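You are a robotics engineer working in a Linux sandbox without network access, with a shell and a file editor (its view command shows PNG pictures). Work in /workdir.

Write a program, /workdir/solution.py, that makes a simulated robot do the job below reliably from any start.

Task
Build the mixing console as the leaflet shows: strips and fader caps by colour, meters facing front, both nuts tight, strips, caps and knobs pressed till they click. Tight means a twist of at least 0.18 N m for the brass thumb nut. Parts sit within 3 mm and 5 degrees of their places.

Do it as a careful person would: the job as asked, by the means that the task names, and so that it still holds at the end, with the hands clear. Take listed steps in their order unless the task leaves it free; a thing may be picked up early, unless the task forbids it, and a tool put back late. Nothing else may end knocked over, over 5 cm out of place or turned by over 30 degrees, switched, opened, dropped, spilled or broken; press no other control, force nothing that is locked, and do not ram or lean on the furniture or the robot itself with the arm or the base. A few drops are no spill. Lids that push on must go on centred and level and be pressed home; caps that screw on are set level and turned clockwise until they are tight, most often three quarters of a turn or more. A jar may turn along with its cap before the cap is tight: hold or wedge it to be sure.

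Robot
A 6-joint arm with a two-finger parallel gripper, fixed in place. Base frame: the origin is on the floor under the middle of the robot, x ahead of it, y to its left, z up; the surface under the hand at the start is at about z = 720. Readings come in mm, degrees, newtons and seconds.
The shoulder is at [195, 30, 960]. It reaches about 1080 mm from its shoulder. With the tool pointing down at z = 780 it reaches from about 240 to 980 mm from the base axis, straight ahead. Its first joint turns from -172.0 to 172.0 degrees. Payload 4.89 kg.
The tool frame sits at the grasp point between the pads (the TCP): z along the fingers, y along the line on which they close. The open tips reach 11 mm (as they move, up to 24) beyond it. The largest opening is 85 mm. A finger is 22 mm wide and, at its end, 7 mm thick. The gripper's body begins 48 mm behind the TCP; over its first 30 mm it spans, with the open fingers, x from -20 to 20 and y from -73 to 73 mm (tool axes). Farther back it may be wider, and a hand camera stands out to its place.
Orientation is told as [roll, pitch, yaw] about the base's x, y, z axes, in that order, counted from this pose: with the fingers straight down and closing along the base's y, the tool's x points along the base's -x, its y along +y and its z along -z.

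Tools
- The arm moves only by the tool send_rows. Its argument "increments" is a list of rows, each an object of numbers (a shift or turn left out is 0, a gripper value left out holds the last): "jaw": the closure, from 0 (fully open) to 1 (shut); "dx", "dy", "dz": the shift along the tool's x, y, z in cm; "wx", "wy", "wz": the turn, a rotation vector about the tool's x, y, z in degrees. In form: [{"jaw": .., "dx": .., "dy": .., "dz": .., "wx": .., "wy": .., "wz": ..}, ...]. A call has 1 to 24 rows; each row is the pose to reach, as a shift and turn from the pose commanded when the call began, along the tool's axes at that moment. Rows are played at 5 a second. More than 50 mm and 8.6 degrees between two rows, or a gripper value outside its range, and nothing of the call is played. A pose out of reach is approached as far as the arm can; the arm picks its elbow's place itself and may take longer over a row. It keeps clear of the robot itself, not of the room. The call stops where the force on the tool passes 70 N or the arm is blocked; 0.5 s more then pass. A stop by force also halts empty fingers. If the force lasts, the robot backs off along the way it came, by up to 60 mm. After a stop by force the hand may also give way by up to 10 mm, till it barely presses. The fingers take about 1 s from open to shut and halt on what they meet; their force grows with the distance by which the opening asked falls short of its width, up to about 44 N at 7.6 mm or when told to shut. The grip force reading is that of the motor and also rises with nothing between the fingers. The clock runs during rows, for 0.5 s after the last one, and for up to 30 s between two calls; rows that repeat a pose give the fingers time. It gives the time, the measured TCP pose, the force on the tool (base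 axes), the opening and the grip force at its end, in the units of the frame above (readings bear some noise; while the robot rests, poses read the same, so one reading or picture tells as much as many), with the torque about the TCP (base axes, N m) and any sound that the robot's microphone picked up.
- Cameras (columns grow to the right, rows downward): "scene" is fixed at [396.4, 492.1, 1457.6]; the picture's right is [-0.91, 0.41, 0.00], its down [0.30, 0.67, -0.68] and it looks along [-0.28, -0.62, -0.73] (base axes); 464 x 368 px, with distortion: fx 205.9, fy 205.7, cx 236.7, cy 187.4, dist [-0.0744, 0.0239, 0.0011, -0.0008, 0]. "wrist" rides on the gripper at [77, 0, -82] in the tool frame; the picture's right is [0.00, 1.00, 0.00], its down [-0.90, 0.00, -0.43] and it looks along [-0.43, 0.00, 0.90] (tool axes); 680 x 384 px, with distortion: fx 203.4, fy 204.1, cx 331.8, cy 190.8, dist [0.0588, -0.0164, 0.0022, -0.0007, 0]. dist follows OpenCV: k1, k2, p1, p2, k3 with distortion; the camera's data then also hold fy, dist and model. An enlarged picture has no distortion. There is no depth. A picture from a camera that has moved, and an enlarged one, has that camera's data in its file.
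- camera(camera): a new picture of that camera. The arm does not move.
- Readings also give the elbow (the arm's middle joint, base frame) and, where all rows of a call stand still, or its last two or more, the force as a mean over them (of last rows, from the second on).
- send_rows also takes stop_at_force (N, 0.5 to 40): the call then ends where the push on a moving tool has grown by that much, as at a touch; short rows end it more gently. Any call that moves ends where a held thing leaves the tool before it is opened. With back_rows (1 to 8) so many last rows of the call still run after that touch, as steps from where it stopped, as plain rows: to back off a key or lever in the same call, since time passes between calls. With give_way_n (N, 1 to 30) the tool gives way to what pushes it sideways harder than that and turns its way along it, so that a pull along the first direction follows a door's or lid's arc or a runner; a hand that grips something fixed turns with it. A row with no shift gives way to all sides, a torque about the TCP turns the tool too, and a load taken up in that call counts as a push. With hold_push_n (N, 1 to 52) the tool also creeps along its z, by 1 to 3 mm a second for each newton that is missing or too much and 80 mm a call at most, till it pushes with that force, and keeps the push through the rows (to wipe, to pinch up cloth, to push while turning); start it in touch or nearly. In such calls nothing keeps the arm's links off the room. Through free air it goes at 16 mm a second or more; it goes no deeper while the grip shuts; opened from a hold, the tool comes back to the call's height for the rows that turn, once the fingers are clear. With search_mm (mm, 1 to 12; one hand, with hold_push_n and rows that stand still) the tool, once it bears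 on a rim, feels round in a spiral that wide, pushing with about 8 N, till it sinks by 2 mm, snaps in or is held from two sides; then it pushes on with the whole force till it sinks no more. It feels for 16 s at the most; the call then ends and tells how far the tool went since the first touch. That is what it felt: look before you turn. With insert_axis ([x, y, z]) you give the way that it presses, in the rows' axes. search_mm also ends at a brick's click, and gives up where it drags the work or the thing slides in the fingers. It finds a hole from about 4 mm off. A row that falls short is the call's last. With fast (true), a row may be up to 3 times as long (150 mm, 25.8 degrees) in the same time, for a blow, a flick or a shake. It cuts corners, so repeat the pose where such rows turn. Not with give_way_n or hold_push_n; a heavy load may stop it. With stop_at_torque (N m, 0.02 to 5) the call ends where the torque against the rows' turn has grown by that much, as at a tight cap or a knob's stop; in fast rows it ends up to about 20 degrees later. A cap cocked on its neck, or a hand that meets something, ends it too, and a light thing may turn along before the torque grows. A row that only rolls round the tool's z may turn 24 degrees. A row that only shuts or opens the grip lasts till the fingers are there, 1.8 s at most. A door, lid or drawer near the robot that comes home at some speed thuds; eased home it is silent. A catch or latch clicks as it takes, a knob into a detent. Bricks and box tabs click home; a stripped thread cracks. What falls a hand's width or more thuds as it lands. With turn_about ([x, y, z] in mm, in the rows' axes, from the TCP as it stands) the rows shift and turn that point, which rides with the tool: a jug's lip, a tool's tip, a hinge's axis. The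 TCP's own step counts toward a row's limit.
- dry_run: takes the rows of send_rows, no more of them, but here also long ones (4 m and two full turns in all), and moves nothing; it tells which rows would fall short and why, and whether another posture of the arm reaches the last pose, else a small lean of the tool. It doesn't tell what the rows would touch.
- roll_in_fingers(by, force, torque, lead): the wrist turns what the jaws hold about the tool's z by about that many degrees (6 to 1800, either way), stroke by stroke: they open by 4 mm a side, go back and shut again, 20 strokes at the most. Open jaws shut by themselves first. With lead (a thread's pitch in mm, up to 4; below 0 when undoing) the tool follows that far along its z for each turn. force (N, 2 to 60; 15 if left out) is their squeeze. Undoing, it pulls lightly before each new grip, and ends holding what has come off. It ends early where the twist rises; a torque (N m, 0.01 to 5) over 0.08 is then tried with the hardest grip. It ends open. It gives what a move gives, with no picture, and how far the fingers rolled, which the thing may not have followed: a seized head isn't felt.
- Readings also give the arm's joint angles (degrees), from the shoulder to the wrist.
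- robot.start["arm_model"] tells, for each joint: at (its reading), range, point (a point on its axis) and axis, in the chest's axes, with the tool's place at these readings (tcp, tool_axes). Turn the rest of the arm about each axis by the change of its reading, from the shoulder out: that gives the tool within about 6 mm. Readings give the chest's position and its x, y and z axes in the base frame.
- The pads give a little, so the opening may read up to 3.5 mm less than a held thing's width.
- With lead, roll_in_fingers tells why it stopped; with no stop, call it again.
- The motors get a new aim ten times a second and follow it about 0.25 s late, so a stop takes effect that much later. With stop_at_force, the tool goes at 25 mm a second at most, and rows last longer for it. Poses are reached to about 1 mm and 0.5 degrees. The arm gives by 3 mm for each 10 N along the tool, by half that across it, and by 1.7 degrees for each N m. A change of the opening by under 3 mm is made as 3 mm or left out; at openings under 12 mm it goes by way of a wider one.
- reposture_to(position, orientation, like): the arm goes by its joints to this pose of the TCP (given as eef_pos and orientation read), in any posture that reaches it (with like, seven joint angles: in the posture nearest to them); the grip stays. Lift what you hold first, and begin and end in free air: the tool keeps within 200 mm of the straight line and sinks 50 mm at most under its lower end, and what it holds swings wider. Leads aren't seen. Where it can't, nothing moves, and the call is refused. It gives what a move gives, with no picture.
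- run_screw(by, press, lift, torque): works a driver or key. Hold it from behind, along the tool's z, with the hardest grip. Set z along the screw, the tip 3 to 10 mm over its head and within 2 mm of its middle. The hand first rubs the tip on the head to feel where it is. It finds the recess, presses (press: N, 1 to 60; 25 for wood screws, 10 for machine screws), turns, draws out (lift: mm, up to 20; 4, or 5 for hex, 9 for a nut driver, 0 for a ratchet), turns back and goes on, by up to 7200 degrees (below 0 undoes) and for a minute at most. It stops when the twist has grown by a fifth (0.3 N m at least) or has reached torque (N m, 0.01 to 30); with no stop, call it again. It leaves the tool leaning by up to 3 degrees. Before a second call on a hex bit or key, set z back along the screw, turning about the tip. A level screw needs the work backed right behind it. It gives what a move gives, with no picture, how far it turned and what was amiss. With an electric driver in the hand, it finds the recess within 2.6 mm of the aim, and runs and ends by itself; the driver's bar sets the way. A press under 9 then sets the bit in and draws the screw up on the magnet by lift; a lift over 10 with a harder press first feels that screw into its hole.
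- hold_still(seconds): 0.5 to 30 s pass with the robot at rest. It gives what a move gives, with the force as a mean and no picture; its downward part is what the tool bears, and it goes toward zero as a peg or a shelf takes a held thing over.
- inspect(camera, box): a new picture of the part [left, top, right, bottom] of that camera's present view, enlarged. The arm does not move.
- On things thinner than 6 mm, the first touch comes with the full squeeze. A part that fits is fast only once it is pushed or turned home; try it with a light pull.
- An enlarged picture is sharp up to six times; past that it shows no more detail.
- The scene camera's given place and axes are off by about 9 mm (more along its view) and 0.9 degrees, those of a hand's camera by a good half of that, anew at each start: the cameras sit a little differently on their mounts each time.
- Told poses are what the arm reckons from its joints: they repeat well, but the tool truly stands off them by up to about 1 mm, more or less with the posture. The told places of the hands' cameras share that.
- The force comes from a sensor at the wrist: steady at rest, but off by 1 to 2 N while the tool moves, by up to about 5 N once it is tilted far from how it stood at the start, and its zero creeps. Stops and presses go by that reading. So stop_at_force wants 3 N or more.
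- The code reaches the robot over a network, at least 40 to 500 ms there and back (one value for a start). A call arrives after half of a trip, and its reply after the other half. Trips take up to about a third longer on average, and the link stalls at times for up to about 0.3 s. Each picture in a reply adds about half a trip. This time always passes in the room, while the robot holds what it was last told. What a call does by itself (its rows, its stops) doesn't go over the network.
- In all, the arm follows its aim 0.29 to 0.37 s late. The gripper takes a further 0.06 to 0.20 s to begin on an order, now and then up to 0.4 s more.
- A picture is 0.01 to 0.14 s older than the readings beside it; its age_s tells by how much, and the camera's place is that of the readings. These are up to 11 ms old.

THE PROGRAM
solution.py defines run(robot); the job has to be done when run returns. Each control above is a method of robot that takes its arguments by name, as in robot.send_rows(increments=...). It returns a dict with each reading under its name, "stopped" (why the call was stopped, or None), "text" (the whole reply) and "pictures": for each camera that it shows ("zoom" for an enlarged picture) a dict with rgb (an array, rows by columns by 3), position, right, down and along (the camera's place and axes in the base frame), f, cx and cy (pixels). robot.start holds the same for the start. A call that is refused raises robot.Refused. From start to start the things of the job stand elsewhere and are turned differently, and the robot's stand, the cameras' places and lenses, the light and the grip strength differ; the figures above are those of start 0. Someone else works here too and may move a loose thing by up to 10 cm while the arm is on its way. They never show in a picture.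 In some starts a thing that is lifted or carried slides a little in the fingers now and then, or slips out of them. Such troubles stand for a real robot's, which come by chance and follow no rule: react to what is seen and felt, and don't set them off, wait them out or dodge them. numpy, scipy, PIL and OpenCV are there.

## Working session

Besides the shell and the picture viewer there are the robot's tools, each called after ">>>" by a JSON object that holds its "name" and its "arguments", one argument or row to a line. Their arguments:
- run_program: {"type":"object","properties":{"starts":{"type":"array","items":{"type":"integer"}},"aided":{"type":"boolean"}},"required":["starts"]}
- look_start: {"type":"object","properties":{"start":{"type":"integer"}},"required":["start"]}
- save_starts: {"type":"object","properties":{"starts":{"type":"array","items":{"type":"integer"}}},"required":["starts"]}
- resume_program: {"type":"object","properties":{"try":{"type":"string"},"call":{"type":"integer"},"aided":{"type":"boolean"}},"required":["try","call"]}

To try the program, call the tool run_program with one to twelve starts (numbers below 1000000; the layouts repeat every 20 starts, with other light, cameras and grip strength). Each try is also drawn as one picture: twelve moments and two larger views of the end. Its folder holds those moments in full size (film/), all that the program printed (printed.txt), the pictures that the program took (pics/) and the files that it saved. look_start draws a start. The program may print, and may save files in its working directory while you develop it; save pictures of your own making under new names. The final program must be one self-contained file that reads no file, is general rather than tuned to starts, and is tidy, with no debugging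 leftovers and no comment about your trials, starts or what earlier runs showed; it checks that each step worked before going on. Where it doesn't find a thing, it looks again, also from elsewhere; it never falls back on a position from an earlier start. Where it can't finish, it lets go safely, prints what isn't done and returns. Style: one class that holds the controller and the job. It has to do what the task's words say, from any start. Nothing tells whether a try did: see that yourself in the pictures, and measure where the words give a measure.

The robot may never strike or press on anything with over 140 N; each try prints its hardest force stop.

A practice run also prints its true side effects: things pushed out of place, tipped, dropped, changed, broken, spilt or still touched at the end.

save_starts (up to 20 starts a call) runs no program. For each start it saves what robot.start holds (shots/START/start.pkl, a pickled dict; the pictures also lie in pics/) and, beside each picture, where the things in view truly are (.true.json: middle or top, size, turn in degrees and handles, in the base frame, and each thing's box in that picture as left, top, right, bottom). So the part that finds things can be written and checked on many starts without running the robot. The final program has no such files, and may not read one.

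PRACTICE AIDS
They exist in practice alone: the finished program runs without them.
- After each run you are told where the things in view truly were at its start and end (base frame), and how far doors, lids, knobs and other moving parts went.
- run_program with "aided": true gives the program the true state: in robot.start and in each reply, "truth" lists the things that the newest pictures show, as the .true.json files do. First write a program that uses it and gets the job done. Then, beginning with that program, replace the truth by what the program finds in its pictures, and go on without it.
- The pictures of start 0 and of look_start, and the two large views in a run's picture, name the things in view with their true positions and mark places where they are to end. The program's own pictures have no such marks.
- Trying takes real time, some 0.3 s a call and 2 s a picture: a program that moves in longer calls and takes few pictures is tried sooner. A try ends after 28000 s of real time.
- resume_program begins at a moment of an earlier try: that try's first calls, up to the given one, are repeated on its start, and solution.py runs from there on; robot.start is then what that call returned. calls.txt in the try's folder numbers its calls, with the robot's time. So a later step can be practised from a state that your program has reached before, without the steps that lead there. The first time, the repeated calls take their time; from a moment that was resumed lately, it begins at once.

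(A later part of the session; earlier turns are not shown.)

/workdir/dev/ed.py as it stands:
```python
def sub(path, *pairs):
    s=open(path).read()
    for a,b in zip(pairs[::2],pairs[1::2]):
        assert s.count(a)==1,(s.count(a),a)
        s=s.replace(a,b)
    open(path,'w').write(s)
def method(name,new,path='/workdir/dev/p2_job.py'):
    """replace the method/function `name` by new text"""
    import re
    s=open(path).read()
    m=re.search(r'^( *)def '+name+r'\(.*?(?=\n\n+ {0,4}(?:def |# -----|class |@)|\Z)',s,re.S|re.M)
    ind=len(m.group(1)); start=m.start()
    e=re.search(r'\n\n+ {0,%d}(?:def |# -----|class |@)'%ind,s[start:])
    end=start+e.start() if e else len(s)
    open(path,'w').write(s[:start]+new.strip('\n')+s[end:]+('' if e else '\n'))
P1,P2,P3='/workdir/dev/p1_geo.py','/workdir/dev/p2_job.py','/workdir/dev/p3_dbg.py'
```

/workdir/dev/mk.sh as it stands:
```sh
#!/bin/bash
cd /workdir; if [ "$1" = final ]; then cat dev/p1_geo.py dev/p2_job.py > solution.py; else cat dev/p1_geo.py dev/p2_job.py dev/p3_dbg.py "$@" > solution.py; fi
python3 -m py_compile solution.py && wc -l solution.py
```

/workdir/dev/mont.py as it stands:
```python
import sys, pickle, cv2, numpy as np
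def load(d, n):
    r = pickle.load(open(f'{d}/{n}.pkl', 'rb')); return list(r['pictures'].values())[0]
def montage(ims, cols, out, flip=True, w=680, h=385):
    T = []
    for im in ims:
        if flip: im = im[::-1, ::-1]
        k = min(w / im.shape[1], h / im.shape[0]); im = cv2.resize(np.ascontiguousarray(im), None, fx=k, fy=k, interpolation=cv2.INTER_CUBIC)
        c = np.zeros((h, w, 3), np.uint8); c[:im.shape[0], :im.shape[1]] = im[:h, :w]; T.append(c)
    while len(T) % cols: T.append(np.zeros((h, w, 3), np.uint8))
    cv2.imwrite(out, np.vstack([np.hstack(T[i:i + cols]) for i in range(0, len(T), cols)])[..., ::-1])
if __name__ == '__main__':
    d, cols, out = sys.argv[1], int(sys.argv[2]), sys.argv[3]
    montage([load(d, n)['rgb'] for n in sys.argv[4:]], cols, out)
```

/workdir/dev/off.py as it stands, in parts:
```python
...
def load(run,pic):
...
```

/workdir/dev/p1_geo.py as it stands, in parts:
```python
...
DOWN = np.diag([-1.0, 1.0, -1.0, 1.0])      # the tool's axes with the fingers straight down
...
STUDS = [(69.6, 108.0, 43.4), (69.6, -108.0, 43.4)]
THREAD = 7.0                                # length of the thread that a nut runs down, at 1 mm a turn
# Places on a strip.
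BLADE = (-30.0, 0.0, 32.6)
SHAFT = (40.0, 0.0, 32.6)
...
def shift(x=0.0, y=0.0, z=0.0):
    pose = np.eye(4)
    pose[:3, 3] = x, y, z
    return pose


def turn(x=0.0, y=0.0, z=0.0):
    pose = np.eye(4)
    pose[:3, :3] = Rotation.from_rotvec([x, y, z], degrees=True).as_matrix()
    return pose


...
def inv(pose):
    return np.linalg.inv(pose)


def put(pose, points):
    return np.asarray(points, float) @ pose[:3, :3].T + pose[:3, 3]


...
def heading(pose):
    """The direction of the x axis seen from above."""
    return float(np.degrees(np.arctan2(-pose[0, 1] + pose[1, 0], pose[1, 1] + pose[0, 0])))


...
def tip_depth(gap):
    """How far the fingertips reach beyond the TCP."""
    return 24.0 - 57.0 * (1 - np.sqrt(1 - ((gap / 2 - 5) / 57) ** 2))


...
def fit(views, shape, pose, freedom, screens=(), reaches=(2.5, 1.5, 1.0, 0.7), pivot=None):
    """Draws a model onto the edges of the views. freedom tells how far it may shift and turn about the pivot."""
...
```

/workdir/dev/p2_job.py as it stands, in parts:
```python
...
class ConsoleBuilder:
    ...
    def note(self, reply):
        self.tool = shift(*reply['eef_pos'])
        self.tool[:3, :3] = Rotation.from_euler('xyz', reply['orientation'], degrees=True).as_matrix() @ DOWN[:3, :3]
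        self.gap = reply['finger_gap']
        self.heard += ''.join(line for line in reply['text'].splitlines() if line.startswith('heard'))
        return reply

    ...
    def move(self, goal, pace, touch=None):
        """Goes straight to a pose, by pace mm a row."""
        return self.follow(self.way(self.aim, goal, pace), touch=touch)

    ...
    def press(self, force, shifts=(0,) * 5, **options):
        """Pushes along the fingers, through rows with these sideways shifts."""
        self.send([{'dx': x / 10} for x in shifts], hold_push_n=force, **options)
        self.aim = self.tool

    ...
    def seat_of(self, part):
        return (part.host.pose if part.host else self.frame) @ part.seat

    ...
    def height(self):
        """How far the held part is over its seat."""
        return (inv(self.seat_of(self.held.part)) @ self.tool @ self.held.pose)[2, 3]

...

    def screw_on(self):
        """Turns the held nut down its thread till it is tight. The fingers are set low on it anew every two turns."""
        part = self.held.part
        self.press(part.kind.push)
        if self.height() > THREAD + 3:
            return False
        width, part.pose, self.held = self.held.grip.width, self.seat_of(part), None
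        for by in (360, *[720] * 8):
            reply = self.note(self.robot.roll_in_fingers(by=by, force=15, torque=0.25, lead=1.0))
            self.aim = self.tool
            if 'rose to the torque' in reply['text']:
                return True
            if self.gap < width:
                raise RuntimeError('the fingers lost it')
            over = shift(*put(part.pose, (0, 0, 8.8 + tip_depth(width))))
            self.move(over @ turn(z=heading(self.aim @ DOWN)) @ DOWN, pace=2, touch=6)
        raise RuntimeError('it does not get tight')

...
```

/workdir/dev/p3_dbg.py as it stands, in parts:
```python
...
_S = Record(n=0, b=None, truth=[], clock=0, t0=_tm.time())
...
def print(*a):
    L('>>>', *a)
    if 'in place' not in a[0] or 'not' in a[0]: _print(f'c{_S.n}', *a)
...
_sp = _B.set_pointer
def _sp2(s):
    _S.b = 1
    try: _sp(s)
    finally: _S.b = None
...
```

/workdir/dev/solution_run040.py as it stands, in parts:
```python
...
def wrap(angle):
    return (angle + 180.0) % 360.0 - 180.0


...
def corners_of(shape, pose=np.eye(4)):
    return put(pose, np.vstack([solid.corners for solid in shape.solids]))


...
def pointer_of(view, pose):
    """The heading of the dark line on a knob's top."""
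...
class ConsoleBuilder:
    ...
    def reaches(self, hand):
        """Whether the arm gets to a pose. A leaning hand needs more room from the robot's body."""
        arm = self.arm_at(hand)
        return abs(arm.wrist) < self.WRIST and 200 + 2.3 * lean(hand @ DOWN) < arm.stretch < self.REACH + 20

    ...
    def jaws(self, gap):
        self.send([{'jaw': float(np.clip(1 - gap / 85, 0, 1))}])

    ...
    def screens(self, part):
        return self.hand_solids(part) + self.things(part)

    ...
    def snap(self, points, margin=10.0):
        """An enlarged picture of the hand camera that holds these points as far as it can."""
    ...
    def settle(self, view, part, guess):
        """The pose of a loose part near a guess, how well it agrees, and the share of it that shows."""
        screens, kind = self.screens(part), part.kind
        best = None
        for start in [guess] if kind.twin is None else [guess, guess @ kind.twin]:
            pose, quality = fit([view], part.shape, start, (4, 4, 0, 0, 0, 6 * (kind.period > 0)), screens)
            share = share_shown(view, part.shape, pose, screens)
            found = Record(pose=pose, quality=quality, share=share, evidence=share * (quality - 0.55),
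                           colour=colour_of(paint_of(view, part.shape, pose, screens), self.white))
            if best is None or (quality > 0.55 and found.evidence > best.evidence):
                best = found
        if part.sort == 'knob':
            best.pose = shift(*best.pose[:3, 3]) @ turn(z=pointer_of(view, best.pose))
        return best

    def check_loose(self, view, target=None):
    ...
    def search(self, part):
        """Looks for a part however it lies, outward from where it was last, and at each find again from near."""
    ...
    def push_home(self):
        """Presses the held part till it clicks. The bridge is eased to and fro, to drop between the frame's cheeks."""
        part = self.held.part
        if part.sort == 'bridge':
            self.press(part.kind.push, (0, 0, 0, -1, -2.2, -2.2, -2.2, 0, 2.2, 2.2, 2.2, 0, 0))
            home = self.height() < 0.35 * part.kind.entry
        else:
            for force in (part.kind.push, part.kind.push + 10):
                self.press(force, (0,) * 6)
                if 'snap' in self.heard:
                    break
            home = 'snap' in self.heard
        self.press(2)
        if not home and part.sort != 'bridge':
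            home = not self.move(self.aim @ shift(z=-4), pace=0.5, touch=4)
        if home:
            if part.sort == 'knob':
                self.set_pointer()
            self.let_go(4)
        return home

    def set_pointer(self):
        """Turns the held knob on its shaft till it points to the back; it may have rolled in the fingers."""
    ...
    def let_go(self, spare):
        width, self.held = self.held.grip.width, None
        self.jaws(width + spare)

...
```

>>> {"name": "resume_program", "arguments": {
  "try": "040_start124",
  "call": 230,
  "aided": true
}}

```text
start 124: the program ran to its end; ended at 772 s after 36 calls; force stops 0; side effects: mx nut is still touched; picture: runs/041_start124/film.png
truly, at the start (base frame, mm): meter bridge middle [647.0, -558.0, 769.0], turned -90.0 degrees; red channel strip middle [537.0, 15.0, 770.0], turned -90.0 degrees; yellow channel strip middle [549.0, -85.0, 770.0], turned -90.0 degrees; green channel strip middle [537.0, 115.0, 770.0], turned -90.0 degrees; blue channel strip middle [549.0, -35.0, 770.0], turned -90.0 degrees; white main strip middle [537.0, 65.0, 769.0], turned -90.0 degrees; brass thumb nut middle [582.0, -495.0, 755.0], turned -90.0 degrees; brass thumb nut middle [582.0, -565.0, 755.0], turned -90.0 degrees; red fader cap middle [465.0, -555.0, 754.0], turned -102.0 degrees; yellow fader cap middle [465.0, -455.0, 754.0], turned -96.0 degrees; green fader cap middle [465.0, -655.0, 754.0], turned -90.0 degrees; blue fader cap middle [465.0, -505.0, 754.0], turned -84.0 degrees; white fader cap middle [465.0, -605.0, 754.0], turned -78.0 degrees; gain knob middle [525.0, -460.0, 755.0], turned -90.0 degrees; gain knob middle [525.0, -510.0, 755.0], turned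 -40.0 degrees; gain knob middle [525.0, -560.0, 755.0], turned 10.0 degrees
truly, at the end (base frame, mm): meter bridge middle [600.0, -271.0, 807.0], turned -90.0 degrees; red channel strip middle [525.0, -179.0, 784.0], turned -90.0 degrees; yellow channel strip middle [525.0, -225.0, 784.0], turned -90.0 degrees; green channel strip middle [525.0, -271.0, 784.0], turned -90.0 degrees; blue channel strip middle [525.0, -317.0, 784.0], turned -90.0 degrees; white main strip middle [525.0, -363.0, 783.0], turned -90.0 degrees; brass thumb nut middle [602.0, -379.0, 799.0], turned -123.0 degrees; red fader cap middle [465.0, -555.0, 754.0], turned -102.0 degrees; yellow fader cap middle [465.0, -455.0, 754.0], turned -96.0 degrees; green fader cap middle [465.0, -655.0, 754.0], turned -90.0 degrees; blue fader cap middle [465.0, -505.0, 754.0], turned -84.0 degrees; white fader cap middle [465.0, -605.0, 754.0], turned -78.0 degrees; gain knob middle [525.0, -460.0, 755.0], turned -90.0 degrees; gain knob middle [525.0, -510.0, 755.0], turned -40.0 degrees; gain knob middle [525.0, -560.0, 755.0], turned 10.0 degrees; gain knob middle [525.0, -610.0, 755.0], turned 60.0 degrees
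start -30.1 Tz 0.01 g 42.5 nut (-107.0, [601.0, -378.0, 799.0]) red (-90.0, [523.0, -178.0, 784.0]) []
shut -30.1 Tz -0.03 g 27.2 nut (-107.0, [601.0, -378.0, 799.0]) red (-90.0, [523.0, -178.0, 784.0]) []
0 -31.6 Tz 0.09 g 27.2 nut (-108.0, [601.0, -378.0, 799.0]) red (-90.0, [524.0, -179.0, 784.0]) []
1 -33.0 Tz 0.11 g 27.2 nut (-109.0, [602.0, -379.0, 799.0]) red (-90.0, [524.0, -179.0, 784.0]) []
2 -34.4 Tz 0.19 g 26.9 nut (-110.0, [602.0, -379.0, 799.0]) red (-90.0, [524.0, -179.0, 784.0]) []
3 -35.8 Tz 0.24 g 26.9 nut (-111.0, [602.0, -379.0, 799.0]) red (-90.0, [524.0, -179.0, 784.0]) []
4 -37.2 Tz 0.2 g 27.2 nut (-112.0, [602.0, -379.0, 799.0]) red (-90.0, [524.0, -179.0, 784.0]) []
5 -38.6 Tz 0.22 g 27.2 nut (-113.0, [602.0, -379.0, 799.0]) red (-90.0, [524.0, -179.0, 784.0]) []
6 -40.4 Tz 0.13 g 27.2 nut (-114.0, [602.0, -379.0, 799.0]) red (-90.0, [524.0, -179.0, 784.0]) []
7 -41.7 Tz 0.25 g 27.2 nut (-115.0, [602.0, -379.0, 799.0]) red (-90.0, [524.0, -179.0, 784.0]) []
8 -43.4 Tz 0.15 g 27.2 nut (-116.0, [602.0, -379.0, 799.0]) red (-90.0, [525.0, -179.0, 784.0]) []
9 -44.6 Tz 0.21 g 27.2 nut (-117.0, [602.0, -379.0, 799.0]) red (-90.0, [525.0, -179.0, 784.0]) []
10 -46.1 Tz 0.25 g 27.2 nut (-118.0, [602.0, -379.0, 799.0]) red (-90.0, [525.0, -179.0, 784.0]) []
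11 -47.6 Tz 0.2 g 27.2 nut (-119.0, [602.0, -379.0, 799.0]) red (-90.0, [525.0, -179.0, 784.0]) []
12 -49.2 Tz 0.2 g 27.2 nut (-121.0, [602.0, -379.0, 799.0]) red (-90.0, [525.0, -179.0, 784.0]) []
13 -50.6 Tz 0.38 g 27.5 nut (-122.0, [602.0, -379.0, 799.0]) red (-90.0, [525.0, -179.0, 784.0]) []
14 -52.0 Tz 0.27 g 27.5 nut (-122.0, [602.0, -379.0, 799.0]) red (-90.0, [525.0, -179.0, 784.0]) []
15 -53.6 Tz 0.31 g 27.5 nut (-123.0, [602.0, -379.0, 799.0]) red (-90.0, [525.0, -179.0, 784.0]) []
```

```bash
cd /workdir; cat > solution.py <<'E'
import numpy as np
def run(robot):
    def show(tag, r):
        t = robot.camera(camera='wrist').get('truth') or []
        t = t if isinstance(t, list) else t.get('things', [])
        p = np.array(r['eef_pos'][:2])
        n = sorted([o for o in t if 'nut' in o['name']], key=lambda o: np.linalg.norm(o['centre'][:2] - p))
        b = [o for o in t if 'red channel' in o['name']]
        print(tag, r['orientation'][2], 'T', r['wrist_torque'][2], 'F', r['contact_force'][:2], 'nut', n and n[0]['yaw'], 'red', b and (b[0]['yaw'], b[0]['centre'][:2]), (r['stopped'] or '')[:12], [l for l in r['text'].splitlines() if l.startswith('heard')] or '')
        return r
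    for limit in (0.1, 0.14, 0.18, 0.22, 0.26, 0.3, 0.35, 0.4, 0.5, 0.6, 0.7, 0.8):
        robot.send_rows(increments=[{'jaw': 1}] * 4)
        r = show(limit, robot.send_rows(increments=[{'wz': 0.8 * k} for k in range(1, 25)], stop_at_torque=limit))
        robot.send_rows(increments=[{'jaw': 0.55}] * 2)
        robot.send_rows(increments=[{'wz': (r['orientation'][2] + 30) * k / 2} for k in (1, 2, 2)])
E
cp solution.py dev/x_nut2.py
```

```text
(no output)
```

>>> {"name": "resume_program", "arguments": {
  "try": "040_start124",
  "call": 230,
  "aided": true
}}

```text
start 124: the program ran to its end; ended at 858 s after 60 calls; force stops 0; side effects: none; picture: runs/042_start124/film.png
truly, at the start (base frame, mm): meter bridge middle [647.0, -558.0, 769.0], turned -90.0 degrees; red channel strip middle [537.0, 15.0, 770.0], turned -90.0 degrees; yellow channel strip middle [549.0, -85.0, 770.0], turned -90.0 degrees; green channel strip middle [537.0, 115.0, 770.0], turned -90.0 degrees; blue channel strip middle [549.0, -35.0, 770.0], turned -90.0 degrees; white main strip middle [537.0, 65.0, 769.0], turned -90.0 degrees; brass thumb nut middle [582.0, -495.0, 755.0], turned -90.0 degrees; brass thumb nut middle [582.0, -565.0, 755.0], turned -90.0 degrees; red fader cap middle [465.0, -555.0, 754.0], turned -102.0 degrees; yellow fader cap middle [465.0, -455.0, 754.0], turned -96.0 degrees; green fader cap middle [465.0, -655.0, 754.0], turned -90.0 degrees; blue fader cap middle [465.0, -505.0, 754.0], turned -84.0 degrees; white fader cap middle [465.0, -605.0, 754.0], turned -78.0 degrees; gain knob middle [525.0, -460.0, 755.0], turned -90.0 degrees; gain knob middle [525.0, -510.0, 755.0], turned -40.0 degrees; gain knob middle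 [525.0, -560.0, 755.0], turned 10.0 degrees
truly, at the end (base frame, mm): meter bridge middle [608.0, -278.0, 807.0], turned -90.0 degrees; red channel strip middle [533.0, -186.0, 784.0], turned -90.0 degrees; yellow channel strip middle [533.0, -232.0, 784.0], turned -90.0 degrees; green channel strip middle [533.0, -278.0, 784.0], turned -90.0 degrees; blue channel strip middle [533.0, -324.0, 784.0], turned -90.0 degrees; white main strip middle [532.0, -370.0, 783.0], turned -90.0 degrees; brass thumb nut middle [610.0, -170.0, 799.0], turned -109.0 degrees; brass thumb nut middle [609.0, -386.0, 799.0], turned -124.0 degrees; red fader cap middle [465.0, -555.0, 754.0], turned -102.0 degrees; yellow fader cap middle [465.0, -455.0, 754.0], turned -96.0 degrees; green fader cap middle [465.0, -655.0, 754.0], turned -90.0 degrees; blue fader cap middle [465.0, -505.0, 754.0], turned -84.0 degrees; white fader cap middle [465.0, -605.0, 754.0], turned -78.0 degrees; gain knob middle [525.0, -460.0, 755.0], turned -90.0 degrees; gain knob middle [525.0, -510.0, 755.0], turned -40.0 degrees; gain knob middle [525.0, -560.0, 755.0], turned 10.0 degrees
0.1 -30.7 T -0.12 F [0.9, -0.5] nut -107.0 red (-90.0, [524.0, -179.0]) stopped in r 
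0.14 -30.4 T -0.15 F [1.0, -1.4] nut -107.0 red (-90.0, [524.0, -179.0]) stopped in r 
0.18 -30.8 T -0.08 F [-0.2, -0.1] nut -107.0 red (-90.0, [525.0, -180.0]) stopped in r 
0.22 -31.4 T -0.07 F [0.6, -1.4] nut -107.0 red (-90.0, [525.0, -180.0]) stopped in r 
0.26 -35.1 T -0.14 F [-0.1, -0.9] nut -110.0 red (-90.0, [526.0, -181.0]) stopped in r 
0.3 -37.0 T -0.06 F [-0.5, -0.8] nut -112.0 red (-90.0, [527.0, -182.0]) stopped in r 
0.35 -41.1 T -0.22 F [-0.5, -0.3] nut -115.0 red (-90.0, [528.0, -182.0]) stopped in r 
0.4 -44.8 T -0.18 F [-0.2, -0.2] nut -118.0 red (-90.0, [529.0, -183.0]) stopped in r 
0.5 -47.9 T 0.46 F [0.3, -0.7] nut -120.0 red (-90.0, [530.0, -184.0])  
0.6 -49.3 T 0.28 F [0.5, -0.8] nut -122.0 red (-90.0, [531.0, -185.0])  
0.7 -49.4 T 0.29 F [-0.3, -0.4] nut -123.0 red (-90.0, [532.0, -185.0])  
0.8 -49.1 T 0.22 F [0.1, 0.2] nut -124.0 red (-90.0, [533.0, -186.0])
```

```bash
cd /workdir; cat > solution.py <<'E'
import numpy as np
def run(robot):
    def show(tag, r):
        t = robot.camera(camera='wrist').get('truth') or []
        t = t if isinstance(t, list) else t.get('things', [])
        p = np.array(r['eef_pos'][:2])
        n = sorted([o for o in t if 'nut' in o['name']], key=lambda o: np.linalg.norm(o['centre'][:2] - p))
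        b = [o for o in t if 'red channel' in o['name']]
        print(tag, r['clock'], r['eef_pos'], r['orientation'][2], 'g', r['finger_gap'], 'nut', n and n[0]['yaw'], 'red', b and (b[0]['yaw'], b[0]['centre'][:2]), [l for l in r['text'].splitlines() if l.startswith(('heard', 'stopped', 'fingers', 'strokes'))] or '')
        return r
    for limit in (0.36, 0.36, 0.36, 0.6):
        show(limit, robot.roll_in_fingers(by=30, force=60, torque=limit, lead=1.0))
E
cp solution.py dev/x_nut3.py
```

```text
(no output)
```

>>> {"name": "resume_program", "arguments": {
  "try": "040_start124",
  "call": 230,
  "aided": true
}}

```text
start 124: the program ran to its end; ended at 790 s after 8 calls; force stops 0; side effects: none; picture: runs/043_start124/film.png
truly, at the start (base frame, mm): meter bridge middle [647.0, -558.0, 769.0], turned -90.0 degrees; red channel strip middle [537.0, 15.0, 770.0], turned -90.0 degrees; yellow channel strip middle [549.0, -85.0, 770.0], turned -90.0 degrees; green channel strip middle [537.0, 115.0, 770.0], turned -90.0 degrees; blue channel strip middle [549.0, -35.0, 770.0], turned -90.0 degrees; white main strip middle [537.0, 65.0, 769.0], turned -90.0 degrees; brass thumb nut middle [582.0, -495.0, 755.0], turned -90.0 degrees; brass thumb nut middle [582.0, -565.0, 755.0], turned -90.0 degrees; red fader cap middle [465.0, -555.0, 754.0], turned -102.0 degrees; yellow fader cap middle [465.0, -455.0, 754.0], turned -96.0 degrees; green fader cap middle [465.0, -655.0, 754.0], turned -90.0 degrees; blue fader cap middle [465.0, -505.0, 754.0], turned -84.0 degrees; white fader cap middle [465.0, -605.0, 754.0], turned -78.0 degrees; gain knob middle [525.0, -460.0, 755.0], turned -90.0 degrees; gain knob middle [525.0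, -510.0, 755.0], turned -40.0 degrees; gain knob middle [525.0, -560.0, 755.0], turned 10.0 degrees
truly, at the end (base frame, mm): meter bridge middle [601.0, -272.0, 807.0], turned -90.0 degrees; red channel strip middle [526.0, -181.0, 784.0], turned -90.0 degrees; yellow channel strip middle [526.0, -227.0, 784.0], turned -90.0 degrees; green channel strip middle [526.0, -273.0, 784.0], turned -90.0 degrees; blue channel strip middle [526.0, -319.0, 784.0], turned -90.0 degrees; white main strip middle [526.0, -365.0, 783.0], turned -90.0 degrees; brass thumb nut middle [603.0, -381.0, 799.0], turned -126.0 degrees; red fader cap middle [465.0, -555.0, 754.0], turned -102.0 degrees; yellow fader cap middle [465.0, -455.0, 754.0], turned -96.0 degrees; green fader cap middle [465.0, -655.0, 754.0], turned -90.0 degrees; blue fader cap middle [465.0, -505.0, 754.0], turned -84.0 degrees; white fader cap middle [465.0, -605.0, 754.0], turned -78.0 degrees; gain knob middle [525.0, -460.0, 755.0], turned -90.0 degrees; gain knob middle [525.0, -510.0, 755.0], turned -40.0 degrees; gain knob middle [525.0, -560.0, 755.0], turned 10.0 degrees; gain knob middle [525.0, -610.0, 755.0], turned 60.0 degrees
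0.36 753.9 [601.6, -378.1, 823.8] -46.2 g 41.1 nut -121.0 red (-90.0, [524.0, -179.0]) ['fingers rolled: 9.0', 'strokes: 2', 'stopped: the twist at the wrist rose to the torque asked for']
0.36 768.0 [602.1, -378.5, 823.6] -50.4 g 41.1 nut -124.0 red (-90.0, [524.0, -179.0]) ['fingers rolled: 0.0', 'strokes: 2', 'stopped: the twist at the wrist rose to the torque asked for']
0.36 782.3 [602.5, -379.4, 823.0] -52.1 g 41.1 nut -125.0 red (-90.0, [525.0, -180.0]) ['fingers rolled: 0.0', 'strokes: 2', 'stopped: the twist at the wrist rose to the torque asked for']
0.6 789.4 [602.9, -379.7, 823.4] -82.0 g 41.1 nut -126.0 red (-90.0, [526.0, -181.0]) ['fingers rolled: 30.0', 'strokes: 1']
```

```bash
cd /workdir; python3 - <<'E'
import sys; sys.path.insert(0,'dev')
from ed import *
method('screw_on','''
    def roll(self, by, force, torque):
        """Turns the nut between the fingers clockwise. Returns True if the twist has reached the torque."""
        reply = self.note(self.robot.roll_in_fingers(by=by, force=force, torque=torque, lead=1.0))
        self.aim = self.tool
        return 'rose to the torque' in reply['text']

    def screw_on(self):
        """Turns the held nut down its thread, setting the fingers low on it anew every two turns.

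        Once it is tight it is turned on with the hardest grip, for a margin; if the pads slip, it is tried once more.
        """
        part = self.held.part
        self.press(part.kind.push)
        if self.height() > THREAD + 3:
            return False
        width, part.pose, self.held = self.held.grip.width, self.seat_of(part), None
        for by in (360, *[720] * 8):
            if self.roll(by, 15, 1.4 * TIGHT) and (self.roll(30, 60, 1.8 * TIGHT) or self.roll(30, 60, 1.4 * TIGHT)):
                return True
            if self.gap < width:
                raise RuntimeError('the fingers lost it')
            over = shift(*put(part.pose, (0, 0, 8.8 + tip_depth(width))))
            self.move(over @ turn(z=heading(self.aim @ DOWN)) @ DOWN, pace=2, touch=6)
        raise RuntimeError('it does not get tight')
''')
sub(P1,"""THREAD = 7.0                                # length of the thread that a nut runs down, at 1 mm a turn
""","""THREAD = 7.0                                # length of the thread that a nut runs down, at 1 mm a turn
TIGHT = 0.18                                # the twist from which a nut is tight, in N m
""")
E
awk 'length>120' dev/p1_geo.py dev/p2_job.py; dev/mk.sh
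for s in 121 122 123 124 125 126; do ls runs/040_start$s/pics | tail -1; done
```

```text
1762 solution.py
389_zoom.png
394_zoom.png
401_zoom.png
480_zoom.png
389_zoom.png
402_zoom.png
```

>>> {"name": "run_program", "arguments": {
  "starts": [124,126,122,123],
  "aided": true
}}

```text
start 124: the program ran to its end; ended at 1016 s after 397 calls; force stops 0; side effects: none; picture: runs/044_start124/film.png
truly, at the start (base frame, mm): meter bridge middle [647.0, -558.0, 769.0], turned -90.0 degrees; red channel strip middle [537.0, 15.0, 770.0], turned -90.0 degrees; yellow channel strip middle [549.0, -85.0, 770.0], turned -90.0 degrees; green channel strip middle [537.0, 115.0, 770.0], turned -90.0 degrees; blue channel strip middle [549.0, -35.0, 770.0], turned -90.0 degrees; white main strip middle [537.0, 65.0, 769.0], turned -90.0 degrees; brass thumb nut middle [582.0, -495.0, 755.0], turned -90.0 degrees; brass thumb nut middle [582.0, -565.0, 755.0], turned -90.0 degrees; red fader cap middle [465.0, -555.0, 754.0], turned -102.0 degrees; yellow fader cap middle [465.0, -455.0, 754.0], turned -96.0 degrees; green fader cap middle [465.0, -655.0, 754.0], turned -90.0 degrees; blue fader cap middle [465.0, -505.0, 754.0], turned -84.0 degrees; white fader cap middle [465.0, -605.0, 754.0], turned -78.0 degrees; gain knob middle [525.0, -460.0, 755.0], turned -90.0 degrees; gain knob middle [525.0, -510.0, 755.0], turned -40.0 degrees; gain knob middle [525.0, -560.0, 755.0], turned 10.0 degrees
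truly, at the end (base frame, mm): meter bridge middle [598.0, -269.0, 807.0], turned -90.0 degrees; red channel strip middle [523.0, -178.0, 784.0], turned -90.0 degrees; yellow channel strip middle [523.0, -224.0, 784.0], turned -90.0 degrees; green channel strip middle [524.0, -270.0, 784.0], turned -90.0 degrees; blue channel strip middle [524.0, -316.0, 784.0], turned -90.0 degrees; white main strip middle [524.0, -362.0, 783.0], turned -90.0 degrees; brass thumb nut middle [600.0, -162.0, 799.0], turned -117.0 degrees; brass thumb nut middle [601.0, -378.0, 799.0], turned -125.0 degrees; red fader cap middle [486.0, -178.0, 802.0], turned -90.0 degrees; yellow fader cap middle [486.0, -224.0, 802.0], turned -90.0 degrees; green fader cap middle [487.0, -270.0, 802.0], turned -90.0 degrees; blue fader cap middle [487.0, -316.0, 802.0], turned -90.0 degrees; white fader cap middle [487.0, -362.0, 802.0], turned -90.0 degrees; gain knob middle [557.0, -316.0, 803.0], turned -86.0 degrees; gain knob middle [556.0, -224.0, 803.0], turned -89.0 degrees; gain knob middle [556.0, -178.0, 803.0], turned -89.0 degrees
c247 white fader cap: it slipped out of the fingers
c397 the console is built
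clock 1015.9 calls 397 cpu 41 real 718

start 126: the program ran to its end; ended at 971 s after 357 calls; force stops 0; side effects: none; picture: runs/044_start126/film.png
truly, at the start (base frame, mm): meter bridge middle [697.0, -508.0, 769.0], turned -90.0 degrees; red channel strip middle [587.0, 65.0, 770.0], turned -90.0 degrees; yellow channel strip middle [599.0, -35.0, 770.0], turned -90.0 degrees; green channel strip middle [587.0, 165.0, 770.0], turned -90.0 degrees; blue channel strip middle [599.0, 15.0, 770.0], turned -90.0 degrees; white main strip middle [587.0, 115.0, 769.0], turned -90.0 degrees; brass thumb nut middle [632.0, -445.0, 755.0], turned -90.0 degrees; brass thumb nut middle [632.0, -515.0, 755.0], turned -90.0 degrees; red fader cap middle [515.0, -505.0, 754.0], turned -102.0 degrees; yellow fader cap middle [515.0, -405.0, 754.0], turned -96.0 degrees; green fader cap middle [515.0, -605.0, 754.0], turned -90.0 degrees; blue fader cap middle [515.0, -455.0, 754.0], turned -84.0 degrees; white fader cap middle [515.0, -555.0, 754.0], turned -78.0 degrees; gain knob middle [575.0, -410.0, 755.0], turned -90.0 degrees; gain knob middle [575.0, -460.0, 755.0], turned -40.0 degrees; gain knob middle [575.0, -510.0, 755.0], turned 10.0 degrees
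truly, at the end (base frame, mm): meter bridge middle [649.0, -221.0, 807.0], turned -90.0 degrees; red channel strip middle [574.0, -129.0, 784.0], turned -90.0 degrees; yellow channel strip middle [574.0, -175.0, 784.0], turned -90.0 degrees; green channel strip middle [574.0, -221.0, 784.0], turned -90.0 degrees; blue channel strip middle [575.0, -267.0, 784.0], turned -90.0 degrees; white main strip middle [575.0, -313.0, 783.0], turned -90.0 degrees; brass thumb nut middle [652.0, -328.0, 799.0], turned -119.0 degrees; brass thumb nut middle [651.0, -112.0, 799.0], turned -120.0 degrees; red fader cap middle [537.0, -129.0, 802.0], turned -90.0 degrees; yellow fader cap middle [537.0, -175.0, 802.0], turned -90.0 degrees; green fader cap middle [537.0, -221.0, 802.0], turned -90.0 degrees; blue fader cap middle [538.0, -267.0, 802.0], turned -90.0 degrees; white fader cap middle [538.0, -313.0, 802.0], turned -90.0 degrees; gain knob middle [608.0, -267.0, 803.0], turned -89.0 degrees; gain knob middle [607.0, -175.0, 803.0], turned -89.0 degrees; gain knob middle [607.0, -129.0, 803.0], turned -89.0 degrees
c357 the console is built
clock 970.5 calls 357 cpu 29 real 697

start 122: the program ran to its end; ended at 921 s after 365 calls; force stops 0; side effects: none; picture: runs/044_start122/film.png
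truly, at the start (base frame, mm): meter bridge middle [697.0, -408.0, 769.0], turned -90.0 degrees; red channel strip middle [587.0, 165.0, 770.0], turned -90.0 degrees; yellow channel strip middle [599.0, 65.0, 770.0], turned -90.0 degrees; green channel strip middle [587.0, 265.0, 770.0], turned -90.0 degrees; blue channel strip middle [599.0, 115.0, 770.0], turned -90.0 degrees; white main strip middle [587.0, 215.0, 769.0], turned -90.0 degrees; brass thumb nut middle [632.0, -345.0, 755.0], turned -90.0 degrees; brass thumb nut middle [632.0, -415.0, 755.0], turned -90.0 degrees; red fader cap middle [515.0, -405.0, 754.0], turned -102.0 degrees; yellow fader cap middle [515.0, -305.0, 754.0], turned -96.0 degrees; green fader cap middle [515.0, -505.0, 754.0], turned -90.0 degrees; blue fader cap middle [515.0, -355.0, 754.0], turned -84.0 degrees; white fader cap middle [515.0, -455.0, 754.0], turned -78.0 degrees; gain knob middle [575.0, -310.0, 755.0], turned -90.0 degrees; gain knob middle [575.0, -360.0, 755.0], turned -40.0 degrees; gain knob middle [575.0, -410.0, 755.0], turned 10.0 degrees
truly, at the end (base frame, mm): meter bridge middle [647.0, -120.0, 807.0], turned -90.0 degrees; red channel strip middle [573.0, -28.0, 784.0], turned -90.0 degrees; yellow channel strip middle [573.0, -74.0, 784.0], turned -90.0 degrees; green channel strip middle [574.0, -120.0, 784.0], turned -90.0 degrees; blue channel strip middle [574.0, -166.0, 784.0], turned -90.0 degrees; white main strip middle [574.0, -212.0, 783.0], turned -90.0 degrees; brass thumb nut middle [651.0, -228.0, 799.0], turned -120.0 degrees; brass thumb nut middle [650.0, -12.0, 799.0], turned -121.0 degrees; red fader cap middle [536.0, -28.0, 802.0], turned -90.0 degrees; yellow fader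 cap middle [536.0, -74.0, 802.0], turned -90.0 degrees; green fader cap middle [537.0, -120.0, 802.0], turned -90.0 degrees; blue fader cap middle [537.0, -166.0, 802.0], turned -89.0 degrees; white fader cap middle [537.0, -212.0, 802.0], turned -90.0 degrees; gain knob middle [607.0, -166.0, 803.0], turned -89.0 degrees; gain knob middle [607.0, -120.0, 803.0], turned -89.0 degrees; gain knob middle [606.0, -28.0, 803.0], turned -90.0 degrees
c365 the console is built
clock 921.0 calls 365 cpu 32 real 688

start 123: the program ran to its end; ended at 1051 s after 352 calls; force stops 0; side effects: none; picture: runs/044_start123/film.png
truly, at the start (base frame, mm): meter bridge middle [597.0, -508.0, 769.0], turned -90.0 degrees; red channel strip middle [487.0, 65.0, 770.0], turned -90.0 degrees; yellow channel strip middle [499.0, -35.0, 770.0], turned -90.0 degrees; green channel strip middle [487.0, 165.0, 770.0], turned -90.0 degrees; blue channel strip middle [499.0, 15.0, 770.0], turned -90.0 degrees; white main strip middle [487.0, 115.0, 769.0], turned -90.0 degrees; brass thumb nut middle [532.0, -445.0, 755.0], turned -90.0 degrees; brass thumb nut middle [532.0, -515.0, 755.0], turned -90.0 degrees; red fader cap middle [415.0, -505.0, 754.0], turned -102.0 degrees; yellow fader cap middle [415.0, -405.0, 754.0], turned -96.0 degrees; green fader cap middle [415.0, -605.0, 754.0], turned -90.0 degrees; blue fader cap middle [415.0, -455.0, 754.0], turned -84.0 degrees; white fader cap middle [415.0, -555.0, 754.0], turned -78.0 degrees; gain knob middle [475.0, -410.0, 755.0], turned -90.0 degrees; gain knob middle [475.0, -460.0, 755.0], turned -40.0 degrees; gain knob middle [475.0, -510.0, 755.0], turned 10.0 degrees
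truly, at the end (base frame, mm): meter bridge middle [548.0, -222.0, 807.0], turned -90.0 degrees; red channel strip middle [474.0, -129.0, 784.0], turned -90.0 degrees; yellow channel strip middle [474.0, -175.0, 784.0], turned -90.0 degrees; green channel strip middle [474.0, -221.0, 784.0], turned -90.0 degrees; blue channel strip middle [474.0, -267.0, 784.0], turned -90.0 degrees; white main strip middle [475.0, -313.0, 783.0], turned -90.0 degrees; brass thumb nut middle [551.0, -113.0, 799.0], turned -122.0 degrees; brass thumb nut middle [552.0, -329.0, 799.0], turned -122.0 degrees; red fader cap middle [437.0, -129.0, 802.0], turned -90.0 degrees; yellow fader cap middle [437.0, -175.0, 802.0], turned -90.0 degrees; green fader cap middle [437.0, -221.0, 802.0], turned -90.0 degrees; blue fader cap middle [437.0, -267.0, 802.0], turned -90.0 degrees; white fader cap middle [438.0, -313.0, 802.0], turned -90.0 degrees; gain knob middle [507.0, -267.0, 803.0], turned -90.0 degrees; gain knob middle [507.0, -129.0, 803.0], turned -90.0 degrees; gain knob middle [507.0, -175.0, 803.0], turned -90.0 degrees
c352 the console is built
clock 1051.3 calls 352 cpu 33 real 729
```

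```bash
cd /workdir; for s in 124 126 122 123; do echo $s $(grep POINTER runs/044_start$s/log.txt | awk '{print $NF}'); done; grep -n "heard" runs/044_start*/log.txt | grep -v snap | cut -c1-200; grep -n "roll_in" runs/044_start124/log.txt | cut -c1-260 | sed -n '4,5p;9,10p'; n=$(grep -n "ENTER knob of the blue" runs/044_start124/log.txt | head -1 | cut -d: -f1); sed -n "$((n-12)),$((n+22))p" runs/044_start124/log.txt | cut -c1-200
```

```text
124 2.1 0.9 -0.0 0.1
126 0.0 0.1 0.8 -0.2
122 -0.6 0.3 -0.8 -0.3
123 -0.6 -0.8 0.2 -0.2
355:[ 441.2 c163]    roll_in_fingers {'by': 720, 'force': 15, 'torque': 0.252, 'lead': 1.0} [599.6, -161.3, 823.7] [0.1, 0.4, -31.4] F [0.4, 0.5, 0.8] g 42.2 fingers rolled: 389.0 | strokes: 5 | stopped: the twist at the wrist rose to the torque asked for
357:[ 455.4 c164]    roll_in_fingers {'by': 30, 'force': 60, 'torque': 0.324, 'lead': 1.0} [599.8, -161.1, 824.1] [0.2, 0.4, -41.2] F [0.9, 0.5, 0.6] g 41.1 fingers rolled: 0.0 | strokes: 2 | stopped: the twist at the wrist rose to the torque asked for
398:[ 645.4 c185]    roll_in_fingers {'by': 720, 'force': 15, 'torque': 0.252, 'lead': 1.0} [601.1, -376.7, 823.2] [-0.1, -0.1, -163.6] F [0.0, 0.1, 1.1] g 42.5 fingers rolled: 340.0 | strokes: 4 | stopped: the twist at the wrist rose to the torque asked for
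400:[ 659.6 c186]    roll_in_fingers {'by': 30, 'force': 60, 'torque': 0.324, 'lead': 1.0} [601.8, -377.3, 823.5] [-0.1, 0.0, -173.5] F [0.2, -0.4, 0.4] g 41.1 fingers rolled: 8.0 | strokes: 2 | stopped: the twist at the wrist rose to the torque asked for
[ 899.6 c326]    send_rows {'stop_at_force': 8} [557.3, -315.8, 848.3] [-0.1, 0.2, 25.4] F [0.5, -0.1, 1.0] g 16.0 
[ 899.6 c326]       landed True [-0.34 -0.39  0.02] [ 0.07  0.01 -0.14]
[ 899.6 c327]    inspect pic 87 [189, 157, 458, 309]
[ 899.6 c327] HELD knob of the blue strip [-0.01 -0.24 -0.06] [-0.2   0.    0.01] [0.71, 0.71, 0.71, 0.72, 0.45, 0.44, 0.71, 0.41, 0.62, 0.41, 0.71, 0.71, 0.71, 0.42, 0.41, 0.38, 0.28, 0.3, 0.29, 1.0]
[ 899.6 c327] see_frame [531.95, -269.71, 748.51, 0.0, 0.0, 0.44] [0.77]
[ 899.6 c327] PLACE knob of the blue strip frame [531.95, -269.71, 748.51, 0.0, 0.0, 0.44] seat [557.62, -315.44, 795.32, 0.0, 0.0, 0.46] nominal [557.7, -315.51, 795.51, 0.0, 0.0, 0.44] [0.77, 0.99]
[ 899.6 c328] TRUE gain knob [556.0, -316.0, 817.0] yaw 1.0 tilt 1 [810.0, 825.0]
[ 902.1 c328]    send_rows  [557.4, -315.8, 837.0] [-0.1, 0.2, 24.9] F [0.4, -0.7, 0.9] g 16.0 
[ 902.1 c328]       landed True [-0.2  -0.21  0.08] [ 0.06 -0.23  0.1 ]
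[ 902.1 c329] TRUE gain knob [556.0, -316.0, 808.0] yaw 1.0 tilt 1 [801.0, 816.0]
[ 904.5 c329]    send_rows {'stop_at_force': 4} [557.9, -315.5, 828.1] [0.0, 0.7, 24.9] F [0.6, -0.4, 0.8] g 16.0 stopped in row 8: the force on the tool changed by as much as was asked; the commanded
[ 904.5 c329]       landed False [0.3  0.09 6.18] [-0.04  0.27  0.1 ]
[ 904.5 c329] ENTER knob of the blue strip True (False,) height 5.18 off [-0.27 -0.05 -5.18 -0.04  0.27  0.1 ]
[ 904.5 c330] TRUE gain knob [557.0, -316.0, 803.0] yaw 1.0 tilt 1 [795.0, 810.0]
[ 906.5 c330]    send_rows {'hold_push_n': 20} [558.5, -315.3, 822.7] [-0.2, 0.4, 24.9] F [-0.4, 4.1, 19.5] g 16.0 heard: snap
[ 906.5 c330] pressed (20, (0, 0, 0, 0, 0, 0)) height -0.22 off [-0.94 -0.12  0.22  0.16 -0.03  0.1 ]
[ 908.3 c331]    send_rows {'hold_push_n': 2} [558.4, -315.3, 822.7] [-0.2, 0.4, 24.9] F [2.7, 0.8, 3.1] g 16.0 
[ 908.3 c331] pressed (2,) height -0.22 off [-0.85 -0.07  0.22  0.16 -0.03  0.1 ]
[ 908.3 c332]    inspect pic 88 [267, 204, 380, 268]
[ 908.3 c332] POINTER 2.1
[ 910.0 c333]    send_rows  [557.5, -315.7, 821.3] [-0.2, 0.4, 24.9] F [0.4, -0.7, 0.8] g 19.7 
[ 911.7 c334]    send_rows  [557.3, -315.9, 851.8] [-0.2, 0.4, 24.9] F [0.1, -0.8, 0.5] g 19.7 
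[ 911.7 c335]    inspect pic 89 [243, 168, 406, 260]
[ 911.7 c335] SITS True knob of the blue strip [0.05, -0.01, 0.0, 0.0, 0.0, -0.0] [0.95]
[ 911.7 c335] >>> knob of the blue strip: in place
[ 911.7 c335] plan knob of the yellow strip (16, [525.63, -510.12, 775.81, 0.0, 0.0, 49.79], 26, 0, -33.5)
[ 913.3 c336]    send_rows  [557.3, -315.7, 867.8] [-0.2, 0.4, 24.9] F [0.1, -0.7, 0.3] g 19.7 
[ 915.5 c337]    send_rows  [525.9, -510.3, 857.9] [0.3, 0.1, 49.7] F [0.7, -0.5, 0.5] g 25.5 
[ 917.1 c338]    send_rows  [526.0, -510.2, 795.8] [0.3, 0.2, 49.7] F [0.1, -0.5, 0.3] g 25.5 
[ 917.1 c339]    inspect pic 90 [225, 164, 423, 275]
[ 917.1 c339] check knob of the yellow strip [525.63, -510.12, 748.39, 0.0, 0.0, 49.79] -> [525.23, -509.6, 748.39, 0.0, 0.0, 49.96]
[ 917.1 c339] check q [0.97, 1.0, 0.78, 1.0]
[ 919.9 c340]    send_rows {'stop_at_force': 5} [526.2, -509.9, 776.1] [0.1, -0.3, 50.2] F [0.3, -0.3, 0.8] g 25.5 
[ 921.3 c341]    send_rows  [526.2, -509.9, 776.1] [0.1, -0.3, 50.2] F [0.1, -0.3, 0.8] g 16.0 
[ 921.3 c342] TRUE gain knob [524.0, -511.0, 765.0] yaw 50.0 tilt 2 [757.0, 772.0]
```

```bash
cd /workdir; cat > /tmp/d4.py <<'E'
import sys,re; sys.path.insert(0,'/workdir/dev')
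from off import *
for run in sys.argv[1:]:
    log=open(f'/workdir/runs/{run}/log.txt').read().split('\n'); pic=0; first=None
    for i,l in enumerate(log):
        m=re.search(r'inspect pic (\d+)',l)
        if m: pic=int(m.group(1))
        if 'POINTER' in l: first=pic
        m=re.search(r'SITS True (knob of the \w+ strip)',l)
        if m and first:
            out=[]
            for n in (first,pic):
                b,v=load(run,n); p=b.P[m.group(1)]; b.held=None; seat=b.seat_of(p)
                pose,q=fit([v],p.shape,seat,(1,1,0,0,0,0),b.screens(p))
                out+=[round(wrap(pointer_of(v,seat)-heading(seat)),1),round(wrap(pointer_of(v,pose)-heading(seat)),1),'|']
            print(run,m.group(1),first,pic,*out,'seat',round(heading(seat),1)); first=None
E
python3 /tmp/d4.py 044_start124 044_start126; python3 dev/off.py raw 044_start124 88 89
```

```text
044_start124 knob of the blue strip 88 89 2.1 2.0 | 3.2 3.2 | seat 0.5
044_start124 knob of the yellow strip 93 94 0.9 1.0 | 1.0 1.0 | seat 0.5
044_start124 knob of the red strip 97 98 -0.0 0.0 | -0.1 -0.1 | seat 0.6
044_start124 knob of the green strip 101 102 0.1 0.4 | -0.1 0.2 | seat 0.8
044_start126 knob of the blue strip 79 80 0.0 0.0 | -0.3 -0.1 | seat 0.6
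044_start126 knob of the yellow strip 83 84 0.1 0.3 | 0.2 0.3 | seat 0.4
044_start126 knob of the red strip 87 88 0.8 0.6 | 0.2 -0.0 | seat 0.2
044_start126 knob of the green strip 91 92 -0.2 -0.1 | -0.7 -0.4 | seat 0.4
```

View /tmp/a.png

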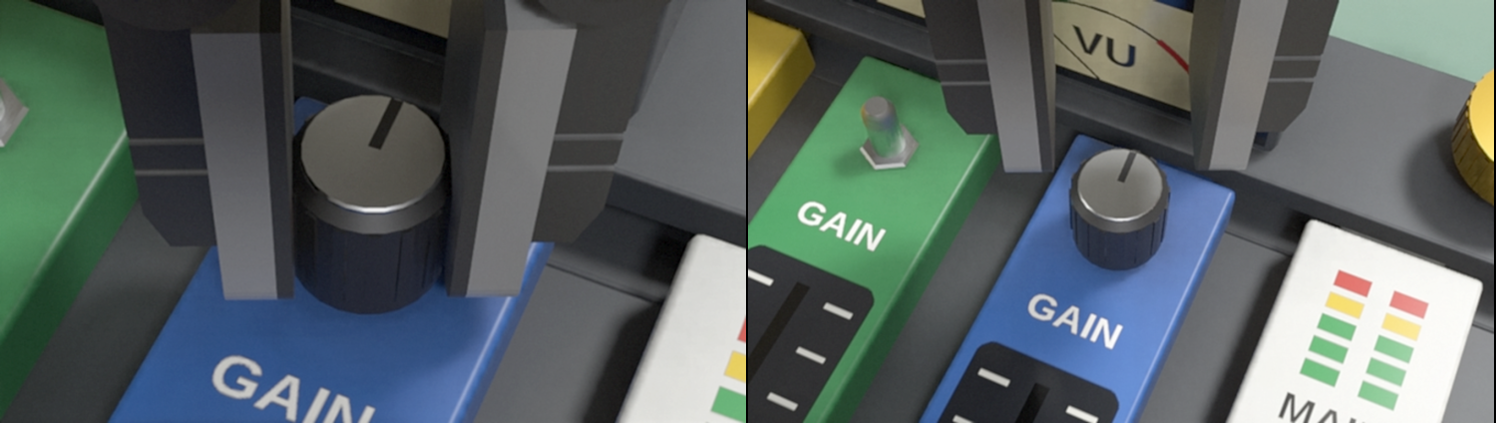

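```bash
cd /workdir; python3 - <<'E'
import sys; sys.path.insert(0,'dev')
from ed import *
sub(P2,"""            if part.sort == 'knob':
                self.set_pointer()
            self.let_go(4)
""","""            self.let_go(4)
            if part.sort == 'knob':
                self.set_pointer(part)
""")
method('set_pointer','''
    def set_pointer(self, part):
        """Turns the knob between the open fingers on its shaft till it points to the back."""
        seat, opening = self.seat_of(part), self.gap
        for _ in range(3):
            error = wrap(pointer_of(self.snap(corners_of(part.shape, seat), 5), seat) - heading(seat))
            goal = seat @ turn(z=-np.clip(error, -40, 40)) @ inv(seat) @ self.aim
            if abs(error) < 2 or not self.reaches(goal):
                return
            self.jaws(0)
            self.move(goal, pace=1, touch=8)
            self.jaws(opening)
''')
sub(P3,"""def _sp2(s):
    _S.b = 1
    try: _sp(s)""","""def _sp2(s, p):
    _S.b = 1
    try: _sp(s, p)""")
E
cat dev/x_twist.py; cat dev/x_only.py
```

```text
# test only: spoil the knob's heading just before it goes onto the shaft
_en = _B.enter
_tw = iter([25, -18, 6, -35] * 3)
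def _en2(s, feel):
    if s.held.part.sort == 'knob' and not feel:
        a = next(_tw); s.held.pose = s.held.pose @ turn(z=a); L('TWIST', a)
    return _en(s, feel)
_B.enter = _en2

_steps_of = steps_of
_gb = _B.get_bearings
def _gb2(s):
    _gb(s); s.steps = [[p for p in st if p.sort in DROP_SORTS] for st in s.steps]
_B.get_bearings = _gb2
```

```bash
cd /workdir; sed -i 's/\[25, -18, 6, -35\]/[25, -3, 4, -35]/' dev/x_twist.py; dev/mk.sh dev/x_twist.py
```

```text
1773 solution.py
```

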